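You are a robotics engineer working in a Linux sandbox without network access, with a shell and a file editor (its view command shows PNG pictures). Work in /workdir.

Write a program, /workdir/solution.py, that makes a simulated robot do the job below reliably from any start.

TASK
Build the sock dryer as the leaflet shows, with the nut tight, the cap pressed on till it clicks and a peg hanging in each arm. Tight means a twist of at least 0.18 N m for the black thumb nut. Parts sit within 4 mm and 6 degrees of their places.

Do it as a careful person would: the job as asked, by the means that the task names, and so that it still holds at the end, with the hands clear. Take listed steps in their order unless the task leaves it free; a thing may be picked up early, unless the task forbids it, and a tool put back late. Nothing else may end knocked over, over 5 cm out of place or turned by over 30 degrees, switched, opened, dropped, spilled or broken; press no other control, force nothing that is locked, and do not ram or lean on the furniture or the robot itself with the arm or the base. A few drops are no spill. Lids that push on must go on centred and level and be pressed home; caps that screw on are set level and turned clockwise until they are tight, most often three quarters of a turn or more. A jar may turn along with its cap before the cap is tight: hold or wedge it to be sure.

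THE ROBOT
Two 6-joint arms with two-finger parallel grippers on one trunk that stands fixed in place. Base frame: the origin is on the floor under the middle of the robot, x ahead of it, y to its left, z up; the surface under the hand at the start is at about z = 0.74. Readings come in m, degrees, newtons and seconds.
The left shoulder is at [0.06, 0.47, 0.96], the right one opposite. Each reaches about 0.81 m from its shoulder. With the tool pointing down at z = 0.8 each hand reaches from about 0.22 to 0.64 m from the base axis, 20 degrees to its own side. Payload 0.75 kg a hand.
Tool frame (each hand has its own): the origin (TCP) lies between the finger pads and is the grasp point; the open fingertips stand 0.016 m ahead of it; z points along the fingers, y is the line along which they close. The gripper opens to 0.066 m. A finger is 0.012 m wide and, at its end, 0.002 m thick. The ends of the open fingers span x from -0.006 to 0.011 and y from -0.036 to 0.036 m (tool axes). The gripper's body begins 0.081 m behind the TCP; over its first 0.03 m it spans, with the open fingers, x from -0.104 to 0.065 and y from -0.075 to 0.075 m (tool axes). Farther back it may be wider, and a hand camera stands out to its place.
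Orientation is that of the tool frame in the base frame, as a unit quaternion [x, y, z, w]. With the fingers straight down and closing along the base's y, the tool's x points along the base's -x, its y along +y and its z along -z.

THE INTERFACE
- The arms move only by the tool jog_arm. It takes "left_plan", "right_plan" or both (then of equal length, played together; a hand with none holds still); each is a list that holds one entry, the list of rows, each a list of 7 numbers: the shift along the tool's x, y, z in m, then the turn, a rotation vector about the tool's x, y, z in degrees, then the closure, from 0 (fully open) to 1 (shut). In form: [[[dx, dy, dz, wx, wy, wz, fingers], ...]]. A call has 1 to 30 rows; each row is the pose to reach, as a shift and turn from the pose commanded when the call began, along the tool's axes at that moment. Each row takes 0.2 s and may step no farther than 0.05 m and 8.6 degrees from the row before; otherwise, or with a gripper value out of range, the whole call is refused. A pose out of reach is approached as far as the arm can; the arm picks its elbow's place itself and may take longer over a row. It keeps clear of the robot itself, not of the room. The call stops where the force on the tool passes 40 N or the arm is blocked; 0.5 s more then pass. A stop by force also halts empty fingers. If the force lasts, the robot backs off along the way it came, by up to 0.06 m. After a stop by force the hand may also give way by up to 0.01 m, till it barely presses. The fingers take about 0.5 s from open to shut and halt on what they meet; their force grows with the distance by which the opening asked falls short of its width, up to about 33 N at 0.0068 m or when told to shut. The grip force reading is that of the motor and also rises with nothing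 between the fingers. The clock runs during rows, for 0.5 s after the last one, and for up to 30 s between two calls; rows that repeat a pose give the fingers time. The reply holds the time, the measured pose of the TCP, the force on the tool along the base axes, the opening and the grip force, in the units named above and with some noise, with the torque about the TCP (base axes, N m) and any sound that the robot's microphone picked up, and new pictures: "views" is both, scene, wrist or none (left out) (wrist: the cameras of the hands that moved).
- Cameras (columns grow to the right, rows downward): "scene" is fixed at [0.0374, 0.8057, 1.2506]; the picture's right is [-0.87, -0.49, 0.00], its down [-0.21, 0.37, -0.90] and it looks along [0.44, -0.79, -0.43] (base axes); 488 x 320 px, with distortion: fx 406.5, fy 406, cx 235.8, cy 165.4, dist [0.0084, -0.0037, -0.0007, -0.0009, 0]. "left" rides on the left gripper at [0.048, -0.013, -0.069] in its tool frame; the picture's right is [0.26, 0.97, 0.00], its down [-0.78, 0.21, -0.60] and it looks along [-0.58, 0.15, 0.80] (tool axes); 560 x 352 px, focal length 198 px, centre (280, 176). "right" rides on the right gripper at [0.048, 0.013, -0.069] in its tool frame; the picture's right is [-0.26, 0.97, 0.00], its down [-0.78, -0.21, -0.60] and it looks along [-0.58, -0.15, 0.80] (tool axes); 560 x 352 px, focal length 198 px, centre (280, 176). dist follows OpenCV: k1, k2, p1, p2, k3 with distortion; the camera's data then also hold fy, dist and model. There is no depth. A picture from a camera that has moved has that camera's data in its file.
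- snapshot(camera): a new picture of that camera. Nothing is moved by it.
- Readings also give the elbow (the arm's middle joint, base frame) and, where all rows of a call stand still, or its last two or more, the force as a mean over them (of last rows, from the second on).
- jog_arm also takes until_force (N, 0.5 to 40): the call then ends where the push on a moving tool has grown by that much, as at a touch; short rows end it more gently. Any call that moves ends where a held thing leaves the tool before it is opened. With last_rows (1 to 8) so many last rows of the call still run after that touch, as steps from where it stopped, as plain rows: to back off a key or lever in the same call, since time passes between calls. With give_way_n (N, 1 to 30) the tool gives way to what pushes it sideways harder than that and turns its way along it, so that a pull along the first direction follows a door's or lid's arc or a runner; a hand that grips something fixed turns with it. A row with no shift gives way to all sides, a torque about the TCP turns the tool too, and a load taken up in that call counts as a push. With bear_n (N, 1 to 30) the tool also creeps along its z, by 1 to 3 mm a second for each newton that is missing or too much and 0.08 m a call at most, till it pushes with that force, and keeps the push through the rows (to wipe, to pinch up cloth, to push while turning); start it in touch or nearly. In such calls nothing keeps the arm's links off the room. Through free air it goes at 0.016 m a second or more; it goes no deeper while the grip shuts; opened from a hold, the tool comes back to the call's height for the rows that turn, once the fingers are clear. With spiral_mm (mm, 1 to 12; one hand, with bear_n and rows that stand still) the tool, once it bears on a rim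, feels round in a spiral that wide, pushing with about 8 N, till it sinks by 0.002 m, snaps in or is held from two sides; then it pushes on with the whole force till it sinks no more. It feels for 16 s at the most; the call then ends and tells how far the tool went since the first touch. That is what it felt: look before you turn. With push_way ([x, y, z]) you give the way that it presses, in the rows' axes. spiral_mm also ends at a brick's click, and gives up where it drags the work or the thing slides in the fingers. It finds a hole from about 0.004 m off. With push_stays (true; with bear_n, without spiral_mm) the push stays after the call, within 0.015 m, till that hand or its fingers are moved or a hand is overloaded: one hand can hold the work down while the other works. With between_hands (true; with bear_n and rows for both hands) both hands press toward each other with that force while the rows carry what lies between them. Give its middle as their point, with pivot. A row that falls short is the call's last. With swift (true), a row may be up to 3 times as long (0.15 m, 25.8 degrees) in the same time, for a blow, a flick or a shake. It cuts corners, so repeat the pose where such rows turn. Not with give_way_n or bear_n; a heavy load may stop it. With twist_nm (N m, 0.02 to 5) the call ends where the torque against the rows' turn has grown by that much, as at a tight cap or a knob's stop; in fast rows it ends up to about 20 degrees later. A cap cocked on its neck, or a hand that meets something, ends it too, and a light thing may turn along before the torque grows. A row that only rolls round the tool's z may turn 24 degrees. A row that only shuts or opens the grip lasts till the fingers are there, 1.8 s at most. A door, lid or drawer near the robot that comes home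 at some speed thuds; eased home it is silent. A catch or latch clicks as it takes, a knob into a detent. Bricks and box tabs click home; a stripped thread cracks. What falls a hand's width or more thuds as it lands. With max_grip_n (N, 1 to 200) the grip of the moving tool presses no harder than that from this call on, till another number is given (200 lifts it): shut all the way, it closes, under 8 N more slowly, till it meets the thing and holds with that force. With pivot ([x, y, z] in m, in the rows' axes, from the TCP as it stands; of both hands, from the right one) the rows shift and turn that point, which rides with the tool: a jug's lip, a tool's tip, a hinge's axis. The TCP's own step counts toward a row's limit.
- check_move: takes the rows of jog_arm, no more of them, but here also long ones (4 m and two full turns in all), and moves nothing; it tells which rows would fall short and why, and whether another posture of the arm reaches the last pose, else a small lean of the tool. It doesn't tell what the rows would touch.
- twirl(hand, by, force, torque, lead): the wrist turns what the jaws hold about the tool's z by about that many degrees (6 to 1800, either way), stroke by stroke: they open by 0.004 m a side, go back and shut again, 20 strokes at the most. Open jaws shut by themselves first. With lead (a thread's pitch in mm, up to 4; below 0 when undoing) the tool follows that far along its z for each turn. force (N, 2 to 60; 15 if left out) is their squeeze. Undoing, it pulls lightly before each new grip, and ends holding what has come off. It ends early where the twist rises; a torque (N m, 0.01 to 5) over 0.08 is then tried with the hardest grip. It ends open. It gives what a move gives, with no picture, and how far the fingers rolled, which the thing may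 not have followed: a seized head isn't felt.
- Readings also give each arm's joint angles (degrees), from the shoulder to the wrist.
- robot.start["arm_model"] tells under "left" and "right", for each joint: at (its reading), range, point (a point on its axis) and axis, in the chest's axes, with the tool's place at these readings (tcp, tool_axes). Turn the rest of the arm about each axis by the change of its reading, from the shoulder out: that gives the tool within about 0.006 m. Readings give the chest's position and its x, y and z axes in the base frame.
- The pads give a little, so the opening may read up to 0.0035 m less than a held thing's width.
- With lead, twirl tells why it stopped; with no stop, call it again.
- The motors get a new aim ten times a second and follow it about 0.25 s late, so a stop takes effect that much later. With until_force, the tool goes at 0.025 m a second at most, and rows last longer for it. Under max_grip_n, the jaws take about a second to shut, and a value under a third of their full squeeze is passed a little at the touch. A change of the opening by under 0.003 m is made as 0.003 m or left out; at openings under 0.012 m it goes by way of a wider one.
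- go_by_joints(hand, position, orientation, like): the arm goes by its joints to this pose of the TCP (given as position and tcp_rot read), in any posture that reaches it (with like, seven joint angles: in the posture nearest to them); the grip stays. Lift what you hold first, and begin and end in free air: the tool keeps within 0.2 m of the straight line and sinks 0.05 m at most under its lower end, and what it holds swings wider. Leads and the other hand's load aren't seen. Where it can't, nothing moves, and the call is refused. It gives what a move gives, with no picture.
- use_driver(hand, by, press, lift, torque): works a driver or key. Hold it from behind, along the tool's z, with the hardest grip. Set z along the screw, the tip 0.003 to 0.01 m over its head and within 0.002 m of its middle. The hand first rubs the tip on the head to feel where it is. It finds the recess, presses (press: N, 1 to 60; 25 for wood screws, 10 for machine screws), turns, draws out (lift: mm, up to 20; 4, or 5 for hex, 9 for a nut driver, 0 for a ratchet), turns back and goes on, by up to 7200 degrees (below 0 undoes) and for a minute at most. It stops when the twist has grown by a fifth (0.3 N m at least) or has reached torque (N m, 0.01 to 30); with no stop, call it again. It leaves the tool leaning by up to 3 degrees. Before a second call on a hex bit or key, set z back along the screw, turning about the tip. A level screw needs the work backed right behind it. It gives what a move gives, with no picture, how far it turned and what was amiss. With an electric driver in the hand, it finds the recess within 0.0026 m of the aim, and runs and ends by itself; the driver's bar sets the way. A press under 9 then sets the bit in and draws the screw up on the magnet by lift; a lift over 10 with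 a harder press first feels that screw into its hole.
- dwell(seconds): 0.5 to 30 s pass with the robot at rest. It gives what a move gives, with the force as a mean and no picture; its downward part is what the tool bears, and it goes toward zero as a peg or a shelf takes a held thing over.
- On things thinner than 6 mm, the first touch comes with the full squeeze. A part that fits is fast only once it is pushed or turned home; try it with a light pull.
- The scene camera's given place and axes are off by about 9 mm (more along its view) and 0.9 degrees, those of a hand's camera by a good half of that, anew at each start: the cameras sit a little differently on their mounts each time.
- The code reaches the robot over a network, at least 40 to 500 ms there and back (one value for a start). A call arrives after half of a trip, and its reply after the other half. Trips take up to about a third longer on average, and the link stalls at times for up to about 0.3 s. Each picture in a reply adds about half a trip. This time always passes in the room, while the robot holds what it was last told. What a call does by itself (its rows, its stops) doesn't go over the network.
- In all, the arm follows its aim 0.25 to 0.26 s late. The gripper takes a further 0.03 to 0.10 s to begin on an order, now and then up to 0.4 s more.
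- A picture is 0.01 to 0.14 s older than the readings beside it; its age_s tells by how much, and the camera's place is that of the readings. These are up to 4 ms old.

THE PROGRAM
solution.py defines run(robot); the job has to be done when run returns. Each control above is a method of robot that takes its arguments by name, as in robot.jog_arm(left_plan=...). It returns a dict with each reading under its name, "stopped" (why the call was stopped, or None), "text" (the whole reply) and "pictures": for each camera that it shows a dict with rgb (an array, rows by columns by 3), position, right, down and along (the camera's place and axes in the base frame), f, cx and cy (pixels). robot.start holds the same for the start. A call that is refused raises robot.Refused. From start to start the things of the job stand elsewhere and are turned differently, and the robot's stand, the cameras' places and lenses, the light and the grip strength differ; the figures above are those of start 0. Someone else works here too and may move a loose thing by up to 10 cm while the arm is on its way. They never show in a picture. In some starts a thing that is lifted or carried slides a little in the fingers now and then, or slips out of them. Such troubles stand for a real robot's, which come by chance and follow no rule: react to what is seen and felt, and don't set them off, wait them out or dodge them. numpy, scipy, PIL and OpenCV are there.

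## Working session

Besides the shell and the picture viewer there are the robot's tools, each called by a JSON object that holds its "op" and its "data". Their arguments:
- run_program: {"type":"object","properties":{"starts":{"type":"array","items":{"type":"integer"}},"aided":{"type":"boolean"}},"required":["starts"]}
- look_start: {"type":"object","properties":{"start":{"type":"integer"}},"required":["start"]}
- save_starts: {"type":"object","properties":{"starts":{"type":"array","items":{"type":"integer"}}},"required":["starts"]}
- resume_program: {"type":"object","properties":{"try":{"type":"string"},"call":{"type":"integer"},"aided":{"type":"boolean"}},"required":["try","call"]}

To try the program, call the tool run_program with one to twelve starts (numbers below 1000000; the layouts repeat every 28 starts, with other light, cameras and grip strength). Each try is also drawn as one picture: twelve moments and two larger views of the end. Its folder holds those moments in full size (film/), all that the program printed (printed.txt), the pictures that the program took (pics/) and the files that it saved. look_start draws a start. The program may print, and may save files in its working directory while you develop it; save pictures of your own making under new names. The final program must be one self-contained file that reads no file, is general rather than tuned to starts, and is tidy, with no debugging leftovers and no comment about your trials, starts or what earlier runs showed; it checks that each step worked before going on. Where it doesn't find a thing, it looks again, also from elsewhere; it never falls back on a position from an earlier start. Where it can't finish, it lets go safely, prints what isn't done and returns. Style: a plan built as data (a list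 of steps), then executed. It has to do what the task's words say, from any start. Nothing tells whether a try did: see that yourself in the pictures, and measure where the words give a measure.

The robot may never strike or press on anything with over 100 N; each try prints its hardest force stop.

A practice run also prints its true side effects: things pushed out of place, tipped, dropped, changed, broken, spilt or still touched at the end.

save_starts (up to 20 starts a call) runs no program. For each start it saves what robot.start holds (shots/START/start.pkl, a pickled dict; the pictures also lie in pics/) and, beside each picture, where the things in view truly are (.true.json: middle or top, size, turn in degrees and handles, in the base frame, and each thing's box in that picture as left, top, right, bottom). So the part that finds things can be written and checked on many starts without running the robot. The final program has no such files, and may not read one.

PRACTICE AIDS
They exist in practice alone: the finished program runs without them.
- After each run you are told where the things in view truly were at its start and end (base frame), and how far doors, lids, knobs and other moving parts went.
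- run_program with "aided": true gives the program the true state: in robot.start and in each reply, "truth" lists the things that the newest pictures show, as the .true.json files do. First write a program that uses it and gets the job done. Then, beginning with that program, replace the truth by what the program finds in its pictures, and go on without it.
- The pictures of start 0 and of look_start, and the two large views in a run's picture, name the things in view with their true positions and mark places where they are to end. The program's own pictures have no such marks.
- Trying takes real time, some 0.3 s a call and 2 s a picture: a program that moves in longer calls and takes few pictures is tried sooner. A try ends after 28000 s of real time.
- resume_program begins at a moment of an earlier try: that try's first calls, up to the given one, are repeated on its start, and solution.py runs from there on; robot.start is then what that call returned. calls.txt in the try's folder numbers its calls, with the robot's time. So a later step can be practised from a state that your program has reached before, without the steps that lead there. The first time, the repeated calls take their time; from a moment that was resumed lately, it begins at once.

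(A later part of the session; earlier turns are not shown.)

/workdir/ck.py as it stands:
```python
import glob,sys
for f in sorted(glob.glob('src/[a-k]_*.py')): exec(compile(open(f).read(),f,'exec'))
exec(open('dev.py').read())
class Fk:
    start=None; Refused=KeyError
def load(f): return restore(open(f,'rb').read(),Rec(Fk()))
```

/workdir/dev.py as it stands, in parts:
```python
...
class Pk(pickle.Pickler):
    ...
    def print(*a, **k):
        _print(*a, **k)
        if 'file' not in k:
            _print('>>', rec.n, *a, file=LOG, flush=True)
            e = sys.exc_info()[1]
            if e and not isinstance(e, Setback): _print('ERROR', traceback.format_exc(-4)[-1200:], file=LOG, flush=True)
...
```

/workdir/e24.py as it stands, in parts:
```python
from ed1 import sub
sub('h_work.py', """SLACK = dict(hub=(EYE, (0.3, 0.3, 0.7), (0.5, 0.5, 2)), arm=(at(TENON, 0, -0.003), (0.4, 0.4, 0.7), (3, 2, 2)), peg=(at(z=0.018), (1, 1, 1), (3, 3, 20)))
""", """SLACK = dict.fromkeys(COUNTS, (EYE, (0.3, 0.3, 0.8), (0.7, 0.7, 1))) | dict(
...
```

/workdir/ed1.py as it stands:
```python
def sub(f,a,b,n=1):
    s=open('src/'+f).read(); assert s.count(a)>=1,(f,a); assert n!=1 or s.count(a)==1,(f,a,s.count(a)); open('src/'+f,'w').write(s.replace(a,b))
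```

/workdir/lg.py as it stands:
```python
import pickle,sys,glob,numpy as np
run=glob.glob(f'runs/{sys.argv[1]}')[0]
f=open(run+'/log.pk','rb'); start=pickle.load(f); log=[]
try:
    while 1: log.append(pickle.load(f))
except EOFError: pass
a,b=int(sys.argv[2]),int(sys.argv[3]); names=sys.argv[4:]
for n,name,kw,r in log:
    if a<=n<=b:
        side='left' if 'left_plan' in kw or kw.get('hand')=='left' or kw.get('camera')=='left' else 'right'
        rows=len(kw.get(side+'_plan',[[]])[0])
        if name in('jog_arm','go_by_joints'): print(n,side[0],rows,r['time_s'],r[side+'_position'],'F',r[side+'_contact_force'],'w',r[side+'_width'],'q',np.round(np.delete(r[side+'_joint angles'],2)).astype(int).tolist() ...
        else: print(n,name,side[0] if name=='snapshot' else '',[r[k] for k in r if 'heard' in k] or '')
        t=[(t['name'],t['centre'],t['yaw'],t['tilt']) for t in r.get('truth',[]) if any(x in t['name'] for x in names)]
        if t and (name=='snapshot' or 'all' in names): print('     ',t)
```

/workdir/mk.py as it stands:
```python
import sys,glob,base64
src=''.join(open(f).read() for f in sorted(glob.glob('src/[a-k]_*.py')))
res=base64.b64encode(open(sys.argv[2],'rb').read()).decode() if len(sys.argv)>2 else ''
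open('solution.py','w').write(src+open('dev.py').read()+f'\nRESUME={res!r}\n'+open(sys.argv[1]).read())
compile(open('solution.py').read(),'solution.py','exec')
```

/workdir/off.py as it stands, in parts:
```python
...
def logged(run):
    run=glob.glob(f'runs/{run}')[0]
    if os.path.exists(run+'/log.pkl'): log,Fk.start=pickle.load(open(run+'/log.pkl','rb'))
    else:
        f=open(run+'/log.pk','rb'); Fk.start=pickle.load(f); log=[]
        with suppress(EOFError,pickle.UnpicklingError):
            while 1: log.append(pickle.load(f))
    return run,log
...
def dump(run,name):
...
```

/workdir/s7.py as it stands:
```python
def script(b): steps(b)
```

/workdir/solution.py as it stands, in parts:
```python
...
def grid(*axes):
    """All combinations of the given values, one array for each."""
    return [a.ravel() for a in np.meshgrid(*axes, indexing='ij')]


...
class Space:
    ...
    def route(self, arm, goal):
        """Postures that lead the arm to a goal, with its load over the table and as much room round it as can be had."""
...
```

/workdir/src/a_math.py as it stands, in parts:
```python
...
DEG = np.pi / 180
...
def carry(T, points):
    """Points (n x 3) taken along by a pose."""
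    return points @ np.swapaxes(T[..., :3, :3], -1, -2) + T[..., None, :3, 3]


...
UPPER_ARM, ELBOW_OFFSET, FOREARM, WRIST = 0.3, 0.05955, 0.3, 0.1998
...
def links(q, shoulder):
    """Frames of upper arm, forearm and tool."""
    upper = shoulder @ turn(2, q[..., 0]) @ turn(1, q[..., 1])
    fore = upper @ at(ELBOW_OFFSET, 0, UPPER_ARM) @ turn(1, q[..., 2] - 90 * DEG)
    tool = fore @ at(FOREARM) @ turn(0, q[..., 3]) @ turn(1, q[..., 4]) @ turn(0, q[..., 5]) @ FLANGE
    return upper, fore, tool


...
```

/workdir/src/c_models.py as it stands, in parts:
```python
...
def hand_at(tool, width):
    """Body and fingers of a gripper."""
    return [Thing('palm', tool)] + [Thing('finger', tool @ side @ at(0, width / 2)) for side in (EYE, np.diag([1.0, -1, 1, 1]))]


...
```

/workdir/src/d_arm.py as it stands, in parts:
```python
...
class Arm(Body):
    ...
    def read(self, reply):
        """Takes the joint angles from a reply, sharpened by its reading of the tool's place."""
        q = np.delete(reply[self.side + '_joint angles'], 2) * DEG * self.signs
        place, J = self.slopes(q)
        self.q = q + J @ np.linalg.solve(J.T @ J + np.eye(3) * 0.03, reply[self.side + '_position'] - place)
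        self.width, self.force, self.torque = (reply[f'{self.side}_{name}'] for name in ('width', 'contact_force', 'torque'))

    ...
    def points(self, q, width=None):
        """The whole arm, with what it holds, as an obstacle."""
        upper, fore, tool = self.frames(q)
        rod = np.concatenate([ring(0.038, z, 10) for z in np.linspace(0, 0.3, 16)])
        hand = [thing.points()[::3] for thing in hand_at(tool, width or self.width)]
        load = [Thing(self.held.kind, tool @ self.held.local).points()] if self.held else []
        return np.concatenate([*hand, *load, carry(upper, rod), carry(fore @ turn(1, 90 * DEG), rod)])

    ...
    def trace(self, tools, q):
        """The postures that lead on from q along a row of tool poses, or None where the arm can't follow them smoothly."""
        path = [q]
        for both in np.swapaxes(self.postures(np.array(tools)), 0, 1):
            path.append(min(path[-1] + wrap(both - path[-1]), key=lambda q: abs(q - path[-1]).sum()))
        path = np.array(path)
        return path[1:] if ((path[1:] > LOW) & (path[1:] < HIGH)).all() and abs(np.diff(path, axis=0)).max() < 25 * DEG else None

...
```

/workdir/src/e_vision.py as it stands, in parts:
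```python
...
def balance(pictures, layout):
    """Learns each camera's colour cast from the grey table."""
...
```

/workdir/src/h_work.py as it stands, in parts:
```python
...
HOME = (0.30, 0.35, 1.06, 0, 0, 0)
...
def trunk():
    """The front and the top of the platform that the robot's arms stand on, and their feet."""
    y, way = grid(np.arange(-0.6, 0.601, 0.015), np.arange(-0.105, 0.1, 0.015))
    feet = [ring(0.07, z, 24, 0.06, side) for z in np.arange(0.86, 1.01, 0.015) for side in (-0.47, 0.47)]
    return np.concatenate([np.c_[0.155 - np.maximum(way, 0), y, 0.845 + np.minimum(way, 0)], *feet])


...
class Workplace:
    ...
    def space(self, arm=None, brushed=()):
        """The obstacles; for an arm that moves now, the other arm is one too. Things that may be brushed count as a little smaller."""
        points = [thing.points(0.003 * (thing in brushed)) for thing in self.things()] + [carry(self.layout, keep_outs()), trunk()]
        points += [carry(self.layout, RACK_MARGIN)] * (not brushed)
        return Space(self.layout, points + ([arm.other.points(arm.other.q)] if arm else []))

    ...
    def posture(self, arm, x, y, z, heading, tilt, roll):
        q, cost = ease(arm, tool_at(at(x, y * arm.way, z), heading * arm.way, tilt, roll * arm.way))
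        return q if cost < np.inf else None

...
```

```bash
cd /workdir; export OMP_NUM_THREADS=1 OPENBLAS_NUM_THREADS=1; awk '/^CK 04/,/^CK 05/' runs/033_start61/trace.txt | grep -v "sight [0-9]*  stand" | cut -c1-190; python3 lg.py 033_start61 426 447 | grep -v "dwell\|snap" | cut -c1-170; awk '/^CK 04/,/^CK 06/' runs/033_start81/trace.txt | grep -v "sight [0-9]*  stand" | cut -c1-170
```

```text
CK 04 call 339 t 639 06:51:03
   pick 13.9s left {} skew 0 w 0.0264 0.042 part [0.535 0.376 0.768] pad [0.041 0.    0.012] z [-0.23 -0.1  -0.97] q [ -8.  59.  48.  -6.  87. -27.]
   sight 344 arm 0.86 [ 0.6  0.6  0.   2.  -0.4 -0. ] stand 0.00 [-1.   1.5  1.1] board 0.67 [487.8 -28.6] l 0.8 0.2s
   take 349 left True 0.0264 0.0232 [ 0.3  0.2  1.  -0.2  0.2  0. ]
   from_hand 0.0s left (np.int64(1), (array([-0.005,  0.   ,  0.01 ]), np.float64(0.0129)))
   sight 359 arm 0.65 [-0.  -1.8  0.6  0.2  0.9  0.9] stand 0.63 [-0.8  1.9  1.1] board 0.68 [488. -29.] l 2.0 r 0.6 r 0.8 2.8s
   take 365 right True 0.0129 0.0128 [-0.1 -0.1  0.3 -0.3 -0.  -0.1]
   sight 371 arm 0.63 [-2.   3.5  0.8  0.2  0.5  0. ] stand 0.68 [-1.2  1.3  1.2] board 0.86 [487.7 -29.4] r 1.4 l 1.3 1.0s
   from_hand 0.0s right (0, (array([ 29.,  58.,  60., -78., -65., -34.]), np.float64(0.917)))
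   sight 381 arm 0.77 [ 0.5  0.7  1.  -2.2 -0.4 -0. ] stand 0.64 [-1.4  1.7  1.6] board 0.68 [487.9 -30.3] r 4.5 l 1.3 l 1.4 1.7s
   again 388 board 0.57 [ 0.3 -0.4  0.   0.   0.   0. ]
   sight 388 arm 0.57 [ 1.3 -1.7  3.6 -0.7  0.5 -3.6] stand 0.64 [-0.5  1.1  1.1] board 0.67 [487.6 -30.4] r 0.9 l 0.7 11.3s
   sight 395 arm 0.47 [-1.2  0.3  6.   0.8  1.1  1.5] stand 0.77 [-0.7  2.5  1.6] board 0.70 [488.  -29.8] r 1.4 l 0.8 l 0.8 2.5s
   sight 402 arm 0.55 [ 0.2  0.9  3.1  0.6 -1.2  1.6] stand 0.72 [-1.1  2.6  1.1] board 0.57 [488.2 -30.1] r 3.4 l 1.3 l 1.6 1.6s
   NOTE 407 right hand out of reach, approached as far as the arm can row 4 (row 4: the arm would meet the robot's body; short by 0.004 m and 0.0 degrees)
>> 409 arm 1: the arm needs a new grip
   gather 425 4 arm:0.63@[0.341 0.053 0.759] up 0.1 missing []
   pick 0.4s right {} skew 15 w 0.0129 0.039 part [0.341 0.053 0.759] pad [0.015 0.    0.01 ] z [ 0.57 -0.03 -0.82] q [ 72.  61.  54. -41.  62. -83.]
   sight 430 arm 0.64 [ 0.3  0.6  0.2  1.6 -0.3  0.6] stand 0.00 [-2.1  2.8 -0.3] board 0.76 [488.1 -29.5] r 1.0 0.7s
   NOTE 432 right hand out of reach, approached as far as the arm can row 2 (row 2: the arm would meet the robot's body; short by 0.01 m and 0.0 degrees)
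>> 432 arm 1: the right arm was stopped
   pick 0.3s right {} skew 15 w 0.0129 0.039 part [0.342 0.053 0.759] pad [0.015 0.    0.01 ] z [ 0.56  0.   -0.83] q [ 72.  59.  57. -41.  59. -82.]
   sight 438 arm 0.63 [-0.6  0.4 -0.   1.   0.1 -0.3] stand 0.00 [-2.1  2.8 -0.3] board 0.60 [487.8 -29.3] r 0.6 1.4s
   NOTE 440 right hand out of reach, approached as far as the arm can row 2 (row 2: the arm would meet the robot's body; short by 0.006 m and 1.0 degrees)
   NOTE 441 right hand out of reach, approached as far as the arm can row 1 (row 1: the arm would meet the robot's body; short by 0.014 m and 0.0 degrees)
>> 446 arm 1: something holds the right hand off the arm
   NOTE 447 right hand out of reach, approached as far as the arm can row 5 (row 5: the arm would meet the robot's body; short by 0.01 m and 0.0 degrees)
>> 447 arm 1: the right arm was stopped
   pick 2.8s left {} skew 0 w 0.0129 0.029 part [0.341 0.053 0.758] pad [0.015 0.    0.01 ] z [ 0.11  0.07 -0.99] q [-58.  46.  75.  10.  60. -35.]
   sight 454 arm 0.67 [-0.4 -1.8  0.1  1.5 -1.  -0.1] stand 0.71 [-1.6  2.4 -0.4] board 0.70 [487.8 -29.3] l 0.5 2.3s
   take 459 left True 0.0129 0.013 [-0.4  1.1 -0.5 -0.1 -0.  -0.1]
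   from_hand 0.1s left (np.int64(1), (array([-0.02,  0.  ,  0.01]), np.float64(0.0092)))
   sight 471 arm 0.66 [ 0.1  0.1 -0.2  1.5  0.4  0.2] stand 0.79 [-2.4  0.5 -0.3] board 0.77 [488.1 -28.6] l 2.8 r 1.4 r 0.7 1.8s
   take 478 right True 0.0092 0.0084 [ 0.5  0.1 -0.2 -0.1  0.1 -0.2]
   sight 484 arm 0.71 [ 1.8 -0.2  0.4 -0.9 -0.2 -1.8] stand 0.81 [-3.8  1.9  0. ] board 0.72 [488.8 -28.6] r 0.4 l 1.7 0.9s
   from_hand 0.0s right (0, (array([ 49.,  40.,  65., -23.,  35.,  29.]), np.float64(0.914)))
   sight 494 arm 0.77 [ 1.4  0.9 -0.1  0.8 -0.2  0.7] stand 0.63 [-3.4  2.3  1.2] board 0.84 [488.6 -29.1] r 0.2 l 1.2 l 0.8 0.5s
   sight 500 arm 0.81 [ 0.5 -0.1  0.4  0.3  0.2  0.1] stand 0.70 [-3.8  1.9  0.9] board 0.84 [488.6 -29.1] r 0.1 l 0.3 0.6s
   lower 508 True [ 0.3 -0.3 21.4] [-0.   0.7  0.7]
   sight 511 arm 0.57 [ 0.1 -1.1 -1.4  3.1  1.  -1.9] stand 0.73 [-4.2  2.1  0.8] board 0.81 [488.7 -29.2] r 0.1 l 0.1 0.9s
   sight 519 arm 0.70 [-0.   1.4  0.8 -0.9 -0.9  2.3] stand 0.67 [-2.7  1.  -0.2] board 0.68 [488.4 -29.1] r 0.8 l 1.0 l 1.0 3.0s
   sight 525 arm 0.68 [-0.9  0.4 -1.4 -0.1  3.5 -0.2] stand 0.61 [-3.   0.9  1.3] board 0.72 [488.4 -29.3] r 0.8 l 0.4 2.4s
   accept True [-1.5 -0.7  1.6] 3.8 0.68
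CK 05 call 525 t 1065 06:56:23
426 l 17 853.4 [0.3085, 0.3512, 1.0702] F [1.6, -1.4, 0.8] w 0.0661 q [27, -16, 104, -2, 92, 22]  
427 r 30 860.4 [0.3455, 0.0341, 0.8383] F [-1.8, -4.3, 1.0] w 0.0658 q [72, 50, 61, -37, 67, -77]  
428 r 3 861.8 [0.3267, 0.0583, 0.8137] F [-1.2, -4.3, 0.4] w 0.0658 q [75, 54, 58, -40, 66, -84]  
431 r 1 865.5 [0.3266, 0.0594, 0.8134] F [-0.5, 0.0, -0.1] w 0.0397 q [75, 54, 58, -40, 66, -84]  
432 r 5 866.7 [0.3278, 0.06, 0.8113] F [0.9, 0.3, 0.3] w 0.0397 q [74, 54, 58, -40, 65, -84]  
433 r 0 867.8 [0.3276, 0.0596, 0.8113] F [-1.1, -2.6, -0.1] w 0.0397 q [74, 54, 58, -40, 65, -84]  
434 r 2 869.0 [0.3268, 0.0591, 0.8138] F [0.4, 1.8, -0.8] w 0.0397 q [75, 54, 58, -40, 65, -84]  
435 r 1 870.3 [0.3266, 0.0592, 0.8142] F [-0.1, 2.3, -2.3] w 0.0658 q [75, 54, 58, -40, 65, -84]  
436 r 2 871.9 [0.329, 0.0558, 0.811] F [0.4, 4.6, -1.7] w 0.0658 q [74, 53, 61, -40, 63, -83]  
439 r 1 875.5 [0.3289, 0.0559, 0.8113] F [1.6, 4.6, -0.8] w 0.0397 q [74, 53, 61, -40, 62, -83]  
440 r 5 876.7 [0.3306, 0.0574, 0.8087] F [-0.2, 0.7, 0.7] w 0.0397 q [74, 53, 61, -40, 61, -82]  
441 r 4 878.1 [0.3306, 0.0571, 0.8082] F [0.5, -0.5, 0.9] w 0.0397 q [74, 53, 61, -40, 61, -82]  
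442 r 0 879.2 [0.3422, 0.0587, 0.8042] F [-0.8, -3.8, 0.2] w 0.0397 q [73, 54, 61, -42, 60, -80]  
443 r 7 881.4 [0.3592, 0.0648, 0.7668] F [-4.5, -5.8, 10.7] w 0.0403 q [72, 60, 57, -45, 56, -79]  
444 r 3 882.8 [0.3571, 0.0595, 0.7668] F [2.8, 6.0, 4.1] w 0.0394 q [72, 59, 57, -43, 57, -80]  
445 r 2 884.0 [0.355, 0.0558, 0.7663] F [1.4, 3.3, 3.0] w 0.0394 q [72, 59, 58, -42, 58, -81]  
446 r 2 885.2 [0.3542, 0.0548, 0.7664] F [0.0, 1.3, 2.5] w 0.0397 q [72, 59, 58, -42, 59, -81]  
447 r 8 887.1 [0.3387, 0.0507, 0.7769] F [1.7, 4.2, -2.0] w 0.0397 q [73, 57, 60, -41, 60, -81]  
CK 04 call 380 t 702 06:51:15
   pick 7.2s left {} skew 0 w 0.0092 0.025 part [0.548 0.394 0.747] pad [-0.04 -0.    0.01] z [ 0.08  0.04 -1.  ] q [-11.  36.  95.   5.  48. -41.]
   sight 387 arm 0.86 [-0.3  0.8 -0.5  0.5 -0.  -0.2] stand 0.00 [-0.2 -1.   1.2] board 0.74 [488.2 -92. ] l 1.2 0.2s
   take 392 left True 0.0092 0.008 [ 0.2  0.3 -0.3 -0.   0.1  0. ]
   from_hand 0.3s left (np.int64(1), (array([0.015, 0.   , 0.01 ]), np.float64(0.0129)))
   sight 402 arm 0.64 [-0.1  0.8  1.2  0.3 -0.   0.5] stand 0.77 [-0.4 -1.   0.8] board 0.87 [488.4 -91.8] l 0.8 r 0.3 r 0.9 2.0s
   take 408 right True 0.0129 0.0129 [ 0.3  0.4  0.6 -0.1  0.   0.1]
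   sight 414 arm 0.77 [-0.3  0.2  0.1  0.5  0.6 -0.4] stand 0.74 [-1.3 -0.3  0.2] board 0.76 [488.5 -92. ] r 0.4 l 0.6 1.2s
   from_hand 0.0s right (0, (array([ 21.,  55.,  65., -69., -72., -34.]), np.float64(0.916)))
   sight 424 arm 0.78 [ 0.7  1.2 -0.3 -1.4 -0.5 -0.8] stand 0.80 [-2.4  1.1  1.6] board 0.85 [488.6 -92.2] r 0.9 l 0.9 l 0.8 0.5s
   sight 431 arm 0.75 [-0.3 -0.5 -0.8  0.8 -0.  -0.4] stand 0.79 [-2.7  1.5  1.5] board 0.87 [488.8 -92.1] r 0.3 l 0.7 1.5s
   STOP 432 jog_arm stopped in row 2 (right hand): the arm was blocked; the commanded pose is now the measured one
   STOP 435 jog_arm stopped in row 2 (right hand): the arm was blocked; the commanded pose is now the measured one
   STOP 442 jog_arm stopped in row 2 (right hand): the arm was blocked; the commanded pose is now the measured one
   lower 442 True [ 0.6  0.3 20.9] [-0.3 -0.1  0.4]
   sight 445 arm 0.78 [-0.2  0.1  0.   0.1  0.2  0.2] stand 0.79 [-2.9  1.9  1.2] board 0.85 [488.8 -92.1] r 0.1 l 0.0 1.0s
   STOP 447 jog_arm stopped in row 1 (right hand): the arm was blocked (hand on something outside); the commanded pose is now the measured one
   sight 453 arm 0.79 [ 0.3 -0.2 -1.9 -0.2  2.6  0.7] stand 0.82 [-3.3  1.9  1.1] board 0.83 [489.  -92.2] r 0.8 l 0.4 0.3s
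   accept True [-0.4 -0.8  0.7] 2.7 0.79
CK 05 call 453 t 843 06:52:43
   pick 1.4s left {} skew 0 w 0.0092 0.025 part [0.346 0.167 0.757] pad [-0.04  0.    0.01] z [ 0.15  0.08 -0.99] q [-44.  30. 105.  14.  47. -87.]
   sight 460 arm 0.82 [-0.  -1.3  0.2 -4.  -1.9  0.4] stand 0.00 [-3.3  1.9  1.1] board 0.77 [489.  -92.4] l 0.4 0.1s
   take 465 left True 0.0092 0.008 [ 0.2 -0.   0.9  0.2 -0.  -0.1]
   from_hand 0.5s left (np.int64(1), (array([-0.005,  0.   ,  0.01 ]), np.float64(0.0129)))
   sight 474 arm 0.80 [-0.4 -0.3  0.3  2.3  2.  -1. ] stand 0.86 [-3.7  1.4  1.8] board 0.79 [488.6 -91.9] l 1.8 r 0.9 r 1.2 0.4s
   take 479 right True 0.0129 0.0129 [ 0.1 -0.1 -0.4  0.1 -0.  -0.1]
   sight 485 arm 0.80 [ 0.4  0.6 -0.9 -0.4  0.4  0.4] stand 0.73 [-4.   1.6  2.8] board 0.76 [488.6 -91.8] r 0.4 l 0.4 0.2s
   from_hand 0.0s right (0, (array([ 16.,  43.,  93., -58., -71., -50.]), np.float64(0.915)))
   sight 494 arm 0.80 [-0.8  1.2  0.7 -0.3 -0.4  0.3] stand 0.84 [-3.1  1.9  2. ] board 0.75 [488.5 -91.6] r 0.9 l 0.8 l 1.0 0.5s
   sight 500 arm 0.83 [ 0.2 -0.  -1.4  1.2 -0.  -1. ] stand 0.70 [-3.   0.8  1.8] board 0.77 [488.4 -91.5] r 0.1 l 0.8 0.2s
   STOP 501 jog_arm stopped in row 3 (right hand): the arm was blocked; the commanded pose is now the measured one
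   lower 511 True [ 0.3 -0.  21.8] [0.  0.2 0.9]
   sight 514 arm 0.72 [ 0.1  0.4 -0.   0.3 -0.1  0. ] stand 0.76 [-2.8  0.1  1.2] board 0.74 [488.3 -91.4] r 0.3 l 1.0 2.3s
   sight 520 arm 0.78 [ 0.8 -0.7 -3.7 -2.7  5.   0.1] stand 0.82 [-2.7 -0.5  0.8] board 0.75 [488.5 -91.3] r 0.6 l 0.7 2.5s
   accept True [-0.8 -0.9  0.6] 4.4 0.78
CK 06 call 520 t 958 06:54:04
```

```bash
cd /workdir; export OMP_NUM_THREADS=1 OPENBLAS_NUM_THREADS=1; grep -c "meet the robot" runs/03[0-3]*/trace.txt | grep -v ":0"; grep -h "NOTE.*reach" runs/03[0-3]*/trace.txt | sed 's/.*(row [0-9]*: //; s/;.*//' | sort | uniq -c; cat > t88.py <<'E'
from off import *
from scipy.spatial import cKDTree
tree=cKDTree(trunk())
for d in sorted(glob.glob('runs/03[0-3]*')):
    ns=[int(l.split()[1]) for l in open(d+'/trace.txt') if 'meet the robot' in l]
    if not ns: continue
    run,log=logged(d[5:]); b=load(run+'/ck_00.pkl')
    for n,name,kw,r in log:
        if n in ns:
            a=b.arms['right_plan' in kw]; a.read(r); upper,fore,tool=links(a.q,a.shoulder)
            hand=np.concatenate([t.points() for t in hand_at(tool,a.width)]); dd,ii=tree.query(hand); k=dd.argmin()
            print(d[5:],n,a.side,np.round(a.q/DEG),'hand',round(dd[k],3),hand[k],'wrist',carry(fore,np.array([[FOREARM,0,0]]))[0],'elbow',fore[:3,3])
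E
python3 t88.py
```

```text
runs/030_start6/trace.txt:1
runs/033_start61/trace.txt:5
      1 joint 4 at its end (1 is at the shoulder)
      6 the arm can't take that pose from this posture
      6 the arm would meet the robot's body
030_start6 142 left [-74.  50.  72.  33.  88.  38.] hand 0.016 [ 0.169 -0.052  0.83 ] wrist [ 0.203 -0.033  0.946] elbow [0.134 0.211 1.106]
033_start61 407 right [ 73.  44.  91. -85.  31.   7.] hand 0.007 [0.162 0.058 0.843] wrist [ 0.2   -0.027  0.922] elbow [ 0.136 -0.23   1.134]
033_start61 432 right [ 74.  54.  58. -40.  65. -84.] hand 0.014 [0.167 0.06  0.853] wrist [0.209 0.066 0.972] elbow [ 0.135 -0.202  1.086]
033_start61 440 right [ 74.  53.  61. -40.  61. -82.] hand 0.015 [0.167 0.046 0.854] wrist [0.212 0.057 0.97 ] elbow [ 0.136 -0.205  1.093]
033_start61 441 right [ 74.  53.  61. -40.  61. -82.] hand 0.014 [0.167 0.046 0.853] wrist [0.212 0.057 0.969] elbow [ 0.136 -0.205  1.093]
033_start61 447 right [ 73.  57.  60. -41.  60. -81.] hand 0.016 [0.171 0.041 0.829] wrist [0.222 0.056 0.939] elbow [ 0.143 -0.199  1.076]
```

```bash
cd /workdir; export OMP_NUM_THREADS=1 OPENBLAS_NUM_THREADS=1; python3 - <<'E'
from ed1 import sub
sub('h_work.py','''    """The front and the top of the platform that the robot's arms stand on, and their feet."""
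    y, way = grid(np.arange(-0.6, 0.601, 0.015), np.arange(-0.105, 0.1, 0.015))''','''    """The front and the top of the platform that the robot's arms stand on, with the room that they keep from it, and their feet."""
    y, way = grid(np.arange(-0.6, 0.601, 0.015), np.arange(-0.12, 0.11, 0.015))''')
sub('h_work.py',"np.c_[0.155 - np.maximum(way, 0), y, 0.845 + np.minimum(way, 0)]","np.c_[0.17 - np.maximum(way, 0), y, 0.855 + np.minimum(way, 0)]")
E
cp -r src old/src_034; python3 mk.py s7.py && ls -l solution.py && grep -c "slide_board" solution.py; python3 - <<'E'
from off import *
b,P,k=dump('033_start78','g0082')
balance(P,b.layout); print([a.gains for a in b.arms])
b=load('runs/033_start78/ck_10.pkl'); a=b.arms[1]
print(b.space(a).route(a,b.posture(a,*HOME)))
E
```

```text
-rw-r--r-- 1 agent agent 120888 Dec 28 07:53 solution.py
4
[array([1.065, 0.994, 0.947], dtype=float32), array([1.044, 0.996, 0.963], dtype=float32)]
[array([ 0.47 , -0.273,  1.83 , -0.035,  1.578,  0.469])]
```

{"op": "run_program", "data": {"starts": [41,110,96,106,47,109,55,71,35], "aided": true}}

```text
start 41: the program ran to its end; ended at 5456 s after 2568 calls; force stops 0; side effects: none; picture: runs/034_start41/film.png
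truly, at the start (base frame, m): peg dish middle [0.356, 0.408, 0.77], turned 60.0 degrees; mast sleeve middle [0.471, 0.378, 0.77], turned -29.0 degrees; mast sleeve middle [0.463, 0.262, 0.77], turned 82.0 degrees; dryer hub middle [0.359, -0.239, 0.761], turned 45.0 degrees; dryer arm middle [0.504, 0.463, 0.752], turned 103.0 degrees; hanging peg middle [0.611, -0.155, 0.789], turned -90.0 degrees; dryer arm middle [0.584, 0.379, 0.768], turned 0.0 degrees; hanging peg middle [0.611, -0.202, 0.789], turned -90.0 degrees; dryer arm middle [0.584, 0.333, 0.768], turned 0.0 degrees; hanging peg middle [0.611, -0.249, 0.789], turned -90.0 degrees; dryer arm middle [0.584, 0.287, 0.768], turned 0.0 degrees; hanging peg middle [0.611, -0.296, 0.789], turned -90.0 degrees; dryer arm middle [0.573, 0.205, 0.768], turned 126.0 degrees; hanging peg middle [0.611, -0.343, 0.789], turned -90.0 degrees; dryer arm middle [0.695, 0.276, 0.749], turned 96.0 degrees; hanging peg middle [0.611, -0.39, 0.789], turned -90.0 degrees
truly, at the end (base frame, m): peg dish middle [0.537, 0.01, 0.79], turned -136.0 degrees; mast sleeve middle [0.537, 0.01, 0.832], turned -127.0 degrees; mast sleeve middle [0.537, 0.01, 0.874], turned -61.0 degrees; dryer hub middle [0.537, 0.011, 0.907], turned 25.0 degrees; dryer arm middle [0.601, 0.038, 0.917], turned 23.0 degrees; hanging peg middle [0.63, -0.054, 0.915], turned -113.0 degrees; dryer arm middle [0.531, -0.059, 0.917], turned -95.0 degrees; hanging peg middle [0.437, -0.037, 0.915], turned 140.0 degrees; dryer arm middle [0.479, 0.05, 0.917], turned 146.0 degrees; hanging peg middle [0.639, 0.054, 0.915], turned -34.0 degrees; dryer arm middle [0.595, -0.029, 0.917], turned -35.0 degrees; hanging peg middle [0.446, 0.072, 0.916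], turned -157.0 degrees; dryer arm middle [0.542, 0.08, 0.917], turned 86.0 degrees; hanging peg middle [0.527, -0.1, 0.915], turned -93.0 degrees; dryer arm middle [0.474, -0.02, 0.917], turned -155.0 degrees; hanging peg middle [0.546, 0.121, 0.915], turned 94.0 degrees
lower sleeve: the left arm was stopped
arm 4: the arm has shifted in the hand
arm 6: the arm needs a new grip
arm 6: the arm is not seen in its seat
nut: no nut can be taken
nut: no nut can be taken
peg 2: the peg needs a new grip
peg 3: the left arm was stopped
peg 3: the peg needs a new grip
peg 4: the peg has shifted in the hand
peg 6: the peg has shifted in the hand
leave the board in its place: the board does not slide
leave the board in its place: the board does not slide
leave the board in its place: the board does not slide
leave the board in its place: the board does not slide
leave the board in its place: the board does not slide
DONE 5448

start 110: the program ran to its end; ended at 1723 s after 961 calls; force stops 0; side effects: none; picture: runs/034_start110/film.png
truly, at the start (base frame, m): peg dish middle [0.4, 0.346, 0.77], turned -94.0 degrees; mast sleeve middle [0.48, 0.304, 0.77], turned -111.0 degrees; mast sleeve middle [0.432, 0.227, 0.77], turned -175.0 degrees; dryer hub middle [0.595, -0.144, 0.761], turned 43.0 degrees; dryer arm middle [0.633, 0.402, 0.768], turned -167.0 degrees; hanging peg middle [0.661, -0.155, 0.789], turned -90.0 degrees; dryer arm middle [0.548, 0.358, 0.757], turned 92.0 degrees; hanging peg middle [0.661, -0.202, 0.789], turned -90.0 degrees; dryer arm middle [0.634, 0.333, 0.768], turned 0.0 degrees; dryer arm middle [0.634, 0.287, 0.768], turned 0.0 degrees; dryer arm middle [0.54, 0.497, 0.748], turned 29.0 degrees; dryer arm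 middle [0.737, 0.331, 0.749], turned 93.0 degrees; hanging peg middle [0.661, -0.39, 0.789], turned -90.0 degrees; clamp disc middle [0.577, -0.288, 0.753], turned -146.0 degrees; black thumb nut middle [0.473, -0.195, 0.757], turned -120.0 degrees; mast cap middle [0.467, -0.05, 0.759], turned -157.0 degrees
truly, at the end (base frame, m): peg dish middle [0.586, 0.02, 0.79], turned -118.0 degrees; mast sleeve middle [0.586, 0.02, 0.874], turned -94.0 degrees; mast sleeve middle [0.586, 0.019, 0.832], turned -172.0 degrees; dryer hub middle [0.586, 0.02, 0.907], turned 86.0 degrees; dryer arm middle [0.649, 0.051, 0.915], turned 26.0 degrees; hanging peg middle [0.661, -0.155, 0.789], turned -90.0 degrees; dryer arm middle [0.591, 0.09, 0.915], turned 86.0 degrees; hanging peg middle [0.661, -0.202, 0.789], turned -90.0 degrees; dryer arm middle [0.582, -0.05, 0.915], turned -94.0 degrees; hanging peg middle [0.661, -0.249, 0.789], turned -90.0 degrees; dryer arm middle [0.527, 0.059, 0.915], turned 146.0 degrees; hanging peg middle [0.661, -0.296, 0.789], turned -90.0 degrees; dryer arm middle [0.645, -0.019, 0.915], turned -34.0 degrees; hanging peg middle [0.661, -0.343, 0.789], turned -90.0 degrees; dryer arm middle [0.523, -0.011, 0.915], turned -154.0 degrees; hanging peg middle [0.661, -0.39, 0.789], turned -90.0 degrees
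arm 4: the arm has shifted in the hand
arm 4: the arm has shifted in the hand
arm 5: the arm slipped out of the left hand
tighten the nut: no hand can swing round the nut
tighten the nut: no hand can swing round the nut
tighten the nut: no hand can swing round the nut
tighten the nut: no hand can swing round the nut
tighten the nut: no hand can swing round the nut
tighten the nut: no hand can swing round the nut
tighten the nut: no hand can swing round the nut
tighten the nut: no hand can swing round the nut
tighten the nut: no hand can swing round the nut
tighten the nut: no hand can swing round the nut
FAILED 13 tighten the nut

start 96: the program ran to its end; ended at 3087 s after 1768 calls; force stops 0; side effects: none; picture: runs/034_start96/film.png
truly, at the start (base frame, m): peg dish middle [0.352, 0.297, 0.77], turned 8.0 degrees; mast sleeve middle [0.428, 0.489, 0.752], turned 175.0 degrees; mast sleeve middle [0.35, 0.203, 0.77], turned -127.0 degrees; dryer hub middle [0.421, -0.148, 0.761], turned -12.0 degrees; dryer arm middle [0.534, 0.425, 0.768], turned 0.0 degrees; hanging peg middle [0.561, -0.155, 0.789], turned -90.0 degrees; dryer arm middle [0.375, 0.449, 0.752], turned 114.0 degrees; hanging peg middle [0.561, -0.202, 0.789], turned -90.0 degrees; dryer arm middle [0.534, 0.333, 0.768], turned 0.0 degrees; hanging peg middle [0.561, -0.249, 0.789], turned -90.0 degrees; dryer arm middle [0.534, 0.287, 0.768], turned 0.0 degrees; hanging peg middle [0.561, -0.296, 0.789], turned -90.0 degrees; dryer arm middle [0.658, 0.247, 0.748], turned 77.0 degrees; hanging peg middle [0.561, -0.343, 0.789], turned -90.0 degrees; dryer arm middle [0.534, 0.195, 0.768], turned 0.0 degrees; hanging peg middle [0.561, -0.39, 0.789], turned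 -90.0 degrees
truly, at the end (base frame, m): peg dish middle [0.488, 0.019, 0.79], turned 172.0 degrees; mast sleeve middle [0.487, 0.019, 0.874], turned -40.0 degrees; mast sleeve middle [0.488, 0.02, 0.832], turned -168.0 degrees; dryer hub middle [0.487, 0.02, 0.907], turned 88.0 degrees; dryer arm middle [0.489, 0.089, 0.917], turned 89.0 degrees; hanging peg middle [0.485, -0.092, 0.915], turned -105.0 degrees; dryer arm middle [0.547, 0.056, 0.917], turned 33.0 degrees; hanging peg middle [0.392, 0.077, 0.919], turned -90.0 degrees; dryer arm middle [0.486, -0.051, 0.917], turned -91.0 degrees; hanging peg middle [0.389, -0.033, 0.915], turned -72.0 degrees; dryer arm middle [0.428, 0.056, 0.919], turned 148.0 degrees; hanging peg middle [0.583, -0.039, 0.915], turned -130.0 degrees; dryer arm middle [0.426, -0.014, 0.917], turned -152.0 degrees; hanging peg middle [0.489, 0.13, 0.916], turned 7.0 degrees; dryer arm middle [0.547, -0.018, 0.917], turned -32.0 degrees; hanging peg middle [0.582, 0.08, 0.916], turned 101.0 degrees
arm 3: something holds the left hand off the arm
arm 6: something holds the left hand off the arm
cap: the left arm was stopped
cap: the cap needs a new grip
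DONE 3071

start 106: the program ran to its end; ended at 3065 s after 1943 calls; force stops 0; side effects: none; picture: runs/034_start106/film.png
truly, at the start (base frame, m): peg dish middle [0.44, 0.404, 0.77], turned -91.0 degrees; mast sleeve middle [0.376, 0.28, 0.77], turned 124.0 degrees; mast sleeve middle [0.702, 0.212, 0.761], turned -70.0 degrees; dryer hub middle [0.513, -0.167, 0.761], turned 133.0 degrees; dryer arm middle [0.604, 0.455, 0.757], turned -7.0 degrees; hanging peg middle [0.611, -0.155, 0.789], turned -90.0 degrees; dryer arm middle [0.584, 0.379, 0.768], turned 0.0 degrees; hanging peg middle [0.611, -0.202, 0.789], turned -90.0 degrees; dryer arm middle [0.461, 0.476, 0.748], turned 0.0 degrees; hanging peg middle [0.611, -0.249, 0.789], turned -90.0 degrees; dryer arm middle [0.584, 0.287, 0.768], turned 0.0 degrees; hanging peg middle [0.611, -0.296, 0.789], turned -90.0 degrees; dryer arm middle [0.58, 0.197, 0.758], turned 98.0 degrees; hanging peg middle [0.611, -0.343, 0.789], turned -90.0 degrees; dryer arm middle [0.713, 0.357, 0.756], turned -72.0 degrees; hanging peg middle [0.611, -0.39, 0.789], turned -90.0 degrees
truly, at the end (base frame, m): peg dish middle [0.538, 0.017, 0.79], turned 36.0 degrees; mast sleeve middle [0.538, 0.016, 0.832], turned 63.0 degrees; mast sleeve middle [0.538, 0.016, 0.874], turned -108.0 degrees; dryer hub middle [0.538, 0.016, 0.907], turned -152.0 degrees; dryer arm middle [0.534, -0.054, 0.917], turned -94.0 degrees; hanging peg middle [0.633, -0.044, 0.915], turned -52.0 degrees; dryer arm middle [0.6, 0.05, 0.917], turned 28.0 degrees; hanging peg middle [0.445, 0.076, 0.915], turned -141.0 degrees; dryer arm middle [0.541, 0.087, 0.917], turned 88.0 degrees; hanging peg middle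 [0.531, -0.095, 0.915], turned -131.0 degrees; dryer arm middle [0.598, -0.021, 0.917], turned -33.0 degrees; hanging peg middle [0.439, -0.034, 0.915], turned -73.0 degrees; dryer arm middle [0.476, -0.016, 0.917], turned -153.0 degrees; dryer arm middle [0.479, 0.054, 0.917], turned 147.0 degrees; clamp disc middle [0.538, 0.015, 0.937], turned 16.0 degrees; black thumb nut middle [0.538, 0.016, 0.95], turned 125.0 degrees
peg 1: the peg needs a new grip
peg 1: the peg has shifted in the hand
peg 3: the peg has shifted in the hand
peg 3: the peg has shifted in the hand
peg 6: something holds the right hand off the peg
DONE 3054

start 47: the program ran to its end; ended at 2635 s after 1528 calls; force stops 0; side effects: none; picture: runs/034_start47/film.png
truly, at the start (base frame, m): peg dish middle [0.37, 0.333, 0.77], turned -60.0 degrees; mast sleeve middle [0.32, 0.17, 0.77], turned 114.0 degrees; mast sleeve middle [0.371, 0.105, 0.77], turned -90.0 degrees; dryer hub middle [0.437, -0.244, 0.761], turned -171.0 degrees; dryer arm middle [0.517, 0.397, 0.756], turned -11.0 degrees; hanging peg middle [0.561, -0.255, 0.789], turned -90.0 degrees; dryer arm middle [0.534, 0.279, 0.768], turned 0.0 degrees; hanging peg middle [0.561, -0.302, 0.789], turned -90.0 degrees; dryer arm middle [0.534, 0.233, 0.768], turned 0.0 degrees; dryer arm middle [0.534, 0.187, 0.768], turned 0.0 degrees; dryer arm middle [0.636, 0.276, 0.749], turned 105.0 degrees; hanging peg middle [0.561, -0.443, 0.789], turned -90.0 degrees; dryer arm middle [0.656, 0.156, 0.749], turned 123.0 degrees; hanging peg middle [0.561, -0.49, 0.789], turned -90.0 degrees; clamp disc middle [0.501, -0.373, 0.753], turned 98.0 degrees; black thumb nut middle [0.322, -0.305, 0.757],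 turned 64.0 degrees
truly, at the end (base frame, m): peg dish middle [0.485, -0.081, 0.79], turned -6.0 degrees; mast sleeve middle [0.486, -0.081, 0.832], turned 24.0 degrees; mast sleeve middle [0.485, -0.082, 0.874], turned -116.0 degrees; dryer hub middle [0.486, -0.081, 0.907], turned 144.0 degrees; dryer arm middle [0.421, -0.109, 0.917], turned -157.0 degrees; hanging peg middle [0.382, -0.126, 0.915], turned -78.0 degrees; dryer arm middle [0.542, -0.123, 0.917], turned -36.0 degrees; hanging peg middle [0.576, -0.147, 0.916], turned -176.0 degrees; dryer arm middle [0.478, -0.151, 0.917], turned -96.0 degrees; hanging peg middle [0.395, -0.014, 0.915], turned -37.0 degrees; dryer arm middle [0.429, -0.039, 0.917], turned 143.0 degrees; hanging peg middle [0.499, 0.03, 0.915], turned -156.0 degrees; dryer arm middle [0.55, -0.054, 0.917], turned 23.0 degrees; hanging peg middle [0.473, -0.193, 0.915], turned -58.0 degrees; dryer arm middle [0.494, -0.011, 0.917], turned 83.0 degrees; hanging peg middle [0.588, -0.037, 0.915], turned 64.0 degrees
dish: the dish slipped out of the left hand
disc: the disc is not between the fingers
DONE 2621

start 109: the program ran to its end; ended at 3155 s after 1582 calls; force stops 0; side effects: none; picture: runs/034_start109/film.png
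truly, at the start (base frame, m): peg dish middle [0.336, 0.331, 0.77], turned -13.0 degrees; mast sleeve middle [0.442, 0.247, 0.77], turned -34.0 degrees; mast sleeve middle [0.332, 0.103, 0.77], turned -93.0 degrees; dryer hub middle [0.422, -0.295, 0.761], turned 7.0 degrees; dryer arm middle [0.534, 0.325, 0.768], turned 0.0 degrees; hanging peg middle [0.561, -0.255, 0.789], turned -90.0 degrees; dryer arm middle [0.561, 0.264, 0.767], turned 28.0 degrees; hanging peg middle [0.561, -0.302, 0.789], turned -90.0 degrees; dryer arm middle [0.34, 0.178, 0.757], turned -149.0 degrees; hanging peg middle [0.561, -0.349, 0.789], turned -90.0 degrees; dryer arm middle [0.534, 0.187, 0.768], turned 0.0 degrees; hanging peg middle [0.561, -0.396, 0.789], turned -90.0 degrees; dryer arm middle [0.539, 0.407, 0.748], turned 26.0 degrees; hanging peg middle [0.561, -0.443, 0.789], turned -90.0 degrees; dryer arm middle [0.534, 0.095, 0.768], turned 0.0 degrees; hanging peg middle [0.561, -0.49, 0.789], turned -90.0 degrees
truly, at the end (base frame, m): peg dish middle [0.489, -0.082, 0.79], turned 55.0 degrees; mast sleeve middle [0.489, -0.081, 0.832], turned -85.0 degrees; mast sleeve middle [0.489, -0.08, 0.874], turned -121.0 degrees; dryer hub middle [0.488, -0.081, 0.907], turned 147.0 degrees; dryer arm middle [0.485, -0.152, 0.917], turned -93.0 degrees; hanging peg middle [0.483, -0.194, 0.915], turned -87.0 degrees; dryer arm middle [0.49, -0.011, 0.917], turned 89.0 degrees; hanging peg middle [0.389, -0.13, 0.915], turned -73.0 degrees; dryer arm middle [0.547, -0.119, 0.917], turned -32.0 degrees; hanging peg middle [0.583, -0.141, 0.915], turned -16.0 degrees; dryer arm middle [0.429, -0.043, 0.917], turned 148.0 degrees; hanging peg middle [0.491, 0.029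, 0.916], turned -150.0 degrees; dryer arm middle [0.55, -0.049, 0.917], turned 28.0 degrees; hanging peg middle [0.394, -0.021, 0.916], turned -54.0 degrees; dryer arm middle [0.426, -0.112, 0.917], turned -153.0 degrees; hanging peg middle [0.587, -0.029, 0.916], turned -91.0 degrees
nut: the nut slipped out of the right hand
cap: something holds the right hand off the cap
cap: the cap needs a new grip
DONE 3145

start 55: the program ran to its end; ended at 2792 s after 1538 calls; force stops 0; side effects: none; picture: runs/034_start55/film.png
truly, at the start (base frame, m): peg dish middle [0.325, 0.382, 0.77], turned -91.0 degrees; mast sleeve middle [0.415, 0.307, 0.77], turned 80.0 degrees; mast sleeve middle [0.34, 0.197, 0.77], turned 98.0 degrees; dryer hub middle [0.471, -0.183, 0.761], turned 175.0 degrees; dryer arm middle [0.371, 0.474, 0.748], turned 5.0 degrees; hanging peg middle [0.561, -0.155, 0.789], turned -90.0 degrees; dryer arm middle [0.534, 0.379, 0.768], turned 0.0 degrees; hanging peg middle [0.561, -0.202, 0.789], turned -90.0 degrees; dryer arm middle [0.565, 0.433, 0.768], turned 176.0 degrees; hanging peg middle [0.561, -0.249, 0.789], turned -90.0 degrees; dryer arm middle [0.549, 0.327, 0.768], turned -176.0 degrees; hanging peg middle [0.561, -0.296, 0.789], turned -90.0 degrees; dryer arm middle [0.661, 0.231, 0.749], turned -83.0 degrees; hanging peg middle [0.561, -0.343, 0.789], turned -90.0 degrees; dryer arm middle [0.534, 0.195, 0.768], turned 0.0 degrees; hanging peg middle [0.561, -0.39, 0.789], turned -90.0 degrees
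truly, at the end (base frame, m): peg dish middle [0.489, 0.018, 0.79], turned -44.0 degrees; mast sleeve middle [0.489, 0.018, 0.832], turned 22.0 degrees; mast sleeve middle [0.489, 0.018, 0.874], turned -40.0 degrees; dryer hub middle [0.489, 0.018, 0.907], turned -93.0 degrees; dryer arm middle [0.492, 0.089, 0.918], turned 88.0 degrees; hanging peg middle [0.484, -0.094, 0.916], turned -130.0 degrees; dryer arm middle [0.427, -0.013, 0.917], turned -153.0 degrees; hanging peg middle [0.585, -0.04, 0.915], turned -133.0 degrees; dryer arm middle [0.43, 0.056, 0.917], turned 148.0 degrees; hanging peg middle [0.493, 0.131, 0.916], turned -51.0 degrees; dryer arm middle [0.552, 0.05, 0.917], turned 27.0 degrees; hanging peg middle [0.394, 0.078, 0.915], turned -114.0 degrees; dryer arm middle [0.486, -0.051, 0.917], turned -93.0 degrees; hanging peg middle [0.389, -0.033, 0.916], turned -30.0 degrees; dryer arm middle [0.548, -0.019, 0.917], turned -32.0 degrees; hanging peg middle [0.589, 0.069, 0.915], turned 38.0 degrees
peg 2: the left arm was stopped
DONE 2779

start 71: the program ran to its end; ended at 3210 s after 1659 calls; force stops 0; side effects: none; picture: runs/034_start71/film.png
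truly, at the start (base frame, m): peg dish middle [0.304, 0.303, 0.77], turned -43.0 degrees; mast sleeve middle [0.431, 0.171, 0.77], turned -135.0 degrees; mast sleeve middle [0.332, 0.137, 0.77], turned -176.0 degrees; dryer hub middle [0.421, -0.269, 0.761], turned -171.0 degrees; dryer arm middle [0.498, 0.38, 0.749], turned -16.0 degrees; hanging peg middle [0.561, -0.255, 0.789], turned -90.0 degrees; dryer arm middle [0.534, 0.279, 0.768], turned 0.0 degrees; hanging peg middle [0.561, -0.302, 0.789], turned -90.0 degrees; dryer arm middle [0.534, 0.233, 0.768], turned 0.0 degrees; hanging peg middle [0.561, -0.349, 0.789], turned -90.0 degrees; dryer arm middle [0.534, 0.187, 0.768], turned 0.0 degrees; hanging peg middle [0.561, -0.396, 0.789], turned -90.0 degrees; dryer arm middle [0.657, 0.159, 0.748], turned -116.0 degrees; hanging peg middle [0.561, -0.443, 0.789], turned -90.0 degrees; dryer arm middle [0.534, 0.095, 0.768], turned 0.0 degrees; hanging peg middle [0.561, -0.49, 0.789], turned -90.0 degrees
truly, at the end (base frame, m): peg dish middle [0.486, -0.081, 0.79], turned 171.0 degrees; mast sleeve middle [0.486, -0.081, 0.832], turned -179.0 degrees; mast sleeve middle [0.486, -0.081, 0.874], turned 90.0 degrees; dryer hub middle [0.486, -0.081, 0.907], turned 88.0 degrees; dryer arm middle [0.548, -0.048, 0.917], turned 28.0 degrees; hanging peg middle [0.58, -0.142, 0.915], turned -111.0 degrees; dryer arm middle [0.545, -0.119, 0.917], turned -33.0 degrees; hanging peg middle [0.483, -0.192, 0.915], turned 150.0 degrees; dryer arm middle [0.488, -0.011, 0.917], turned 88.0 degrees; hanging peg middle [0.49, 0.031, 0.915], turned -50.0 degrees; dryer arm middle [0.484, -0.151, 0.917], turned -91.0 degrees; hanging peg middle [0.388, -0.132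, 0.915], turned -53.0 degrees; dryer arm middle [0.424, -0.114, 0.917], turned -152.0 degrees; hanging peg middle [0.391, -0.021, 0.916], turned 86.0 degrees; dryer arm middle [0.427, -0.044, 0.917], turned 148.0 degrees; hanging peg middle [0.585, -0.028, 0.915], turned -94.0 degrees
upper sleeve: something holds the right hand off the sleeve
arm 4: the arm has shifted in the hand
cap: the cap needs a new grip
peg 4: the peg has shifted in the hand
DONE 3196

start 35: the program ran to its end; ended at 2721 s after 1510 calls; force stops 0; side effects: none; picture: runs/034_start35/film.png
truly, at the start (base frame, m): peg dish middle [0.324, 0.323, 0.77], turned 152.0 degrees; mast sleeve middle [0.297, 0.474, 0.761], turned 63.0 degrees; mast sleeve middle [0.61, 0.297, 0.761], turned 2.0 degrees; dryer hub middle [0.443, -0.241, 0.761], turned -107.0 degrees; dryer arm middle [0.484, 0.425, 0.768], turned 0.0 degrees; hanging peg middle [0.511, -0.155, 0.789], turned -90.0 degrees; dryer arm middle [0.456, 0.497, 0.749], turned 1.0 degrees; hanging peg middle [0.511, -0.202, 0.789], turned -90.0 degrees; dryer arm middle [0.484, 0.333, 0.768], turned 0.0 degrees; hanging peg middle [0.511, -0.249, 0.789], turned -90.0 degrees; dryer arm middle [0.484, 0.287, 0.768], turned 0.0 degrees; hanging peg middle [0.511, -0.296, 0.789], turned -90.0 degrees; dryer arm middle [0.484, 0.241, 0.768], turned 0.0 degrees; hanging peg middle [0.511, -0.343, 0.789], turned -90.0 degrees; dryer arm middle [0.594, 0.206, 0.749], turned -82.0 degrees; hanging peg middle [0.511, -0.39, 0.789], turned -90.0 degrees
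truly, at the end (base frame, m): peg dish middle [0.437, 0.022, 0.79], turned -71.0 degrees; mast sleeve middle [0.436, 0.022, 0.874], turned -71.0 degrees; mast sleeve middle [0.437, 0.021, 0.832], turned -8.0 degrees; dryer hub middle [0.436, 0.022, 0.907], turned -34.0 degrees; dryer arm middle [0.442, 0.092, 0.917], turned 85.0 degrees; hanging peg middle [0.429, -0.089, 0.915], turned -77.0 degrees; dryer arm middle [0.431, -0.048, 0.917], turned -94.0 degrees; hanging peg middle [0.341, 0.082, 0.915], turned -93.0 degrees; dryer arm middle [0.494, -0.017, 0.917], turned -34.0 degrees; hanging peg middle [0.536, 0.071, 0.915], turned -14.0 degrees; dryer arm middle [0.373, -0.008, 0.917], turned -155.0 degrees; hanging peg middle [0.529, -0.042, 0.916], turned -174.0 degrees; dryer arm middle [0.499, 0.053, 0.917], turned 26.0 degrees; hanging peg middle [0.335, -0.027, 0.915], turned 145.0 degrees; dryer arm middle [0.377, 0.06, 0.917], turned 147.0 degrees; hanging peg middle [0.445, 0.134, 0.916], turned -49.0 degrees
peg 2: the peg has shifted in the hand
peg 2: the peg has shifted in the hand
DONE 2710
```

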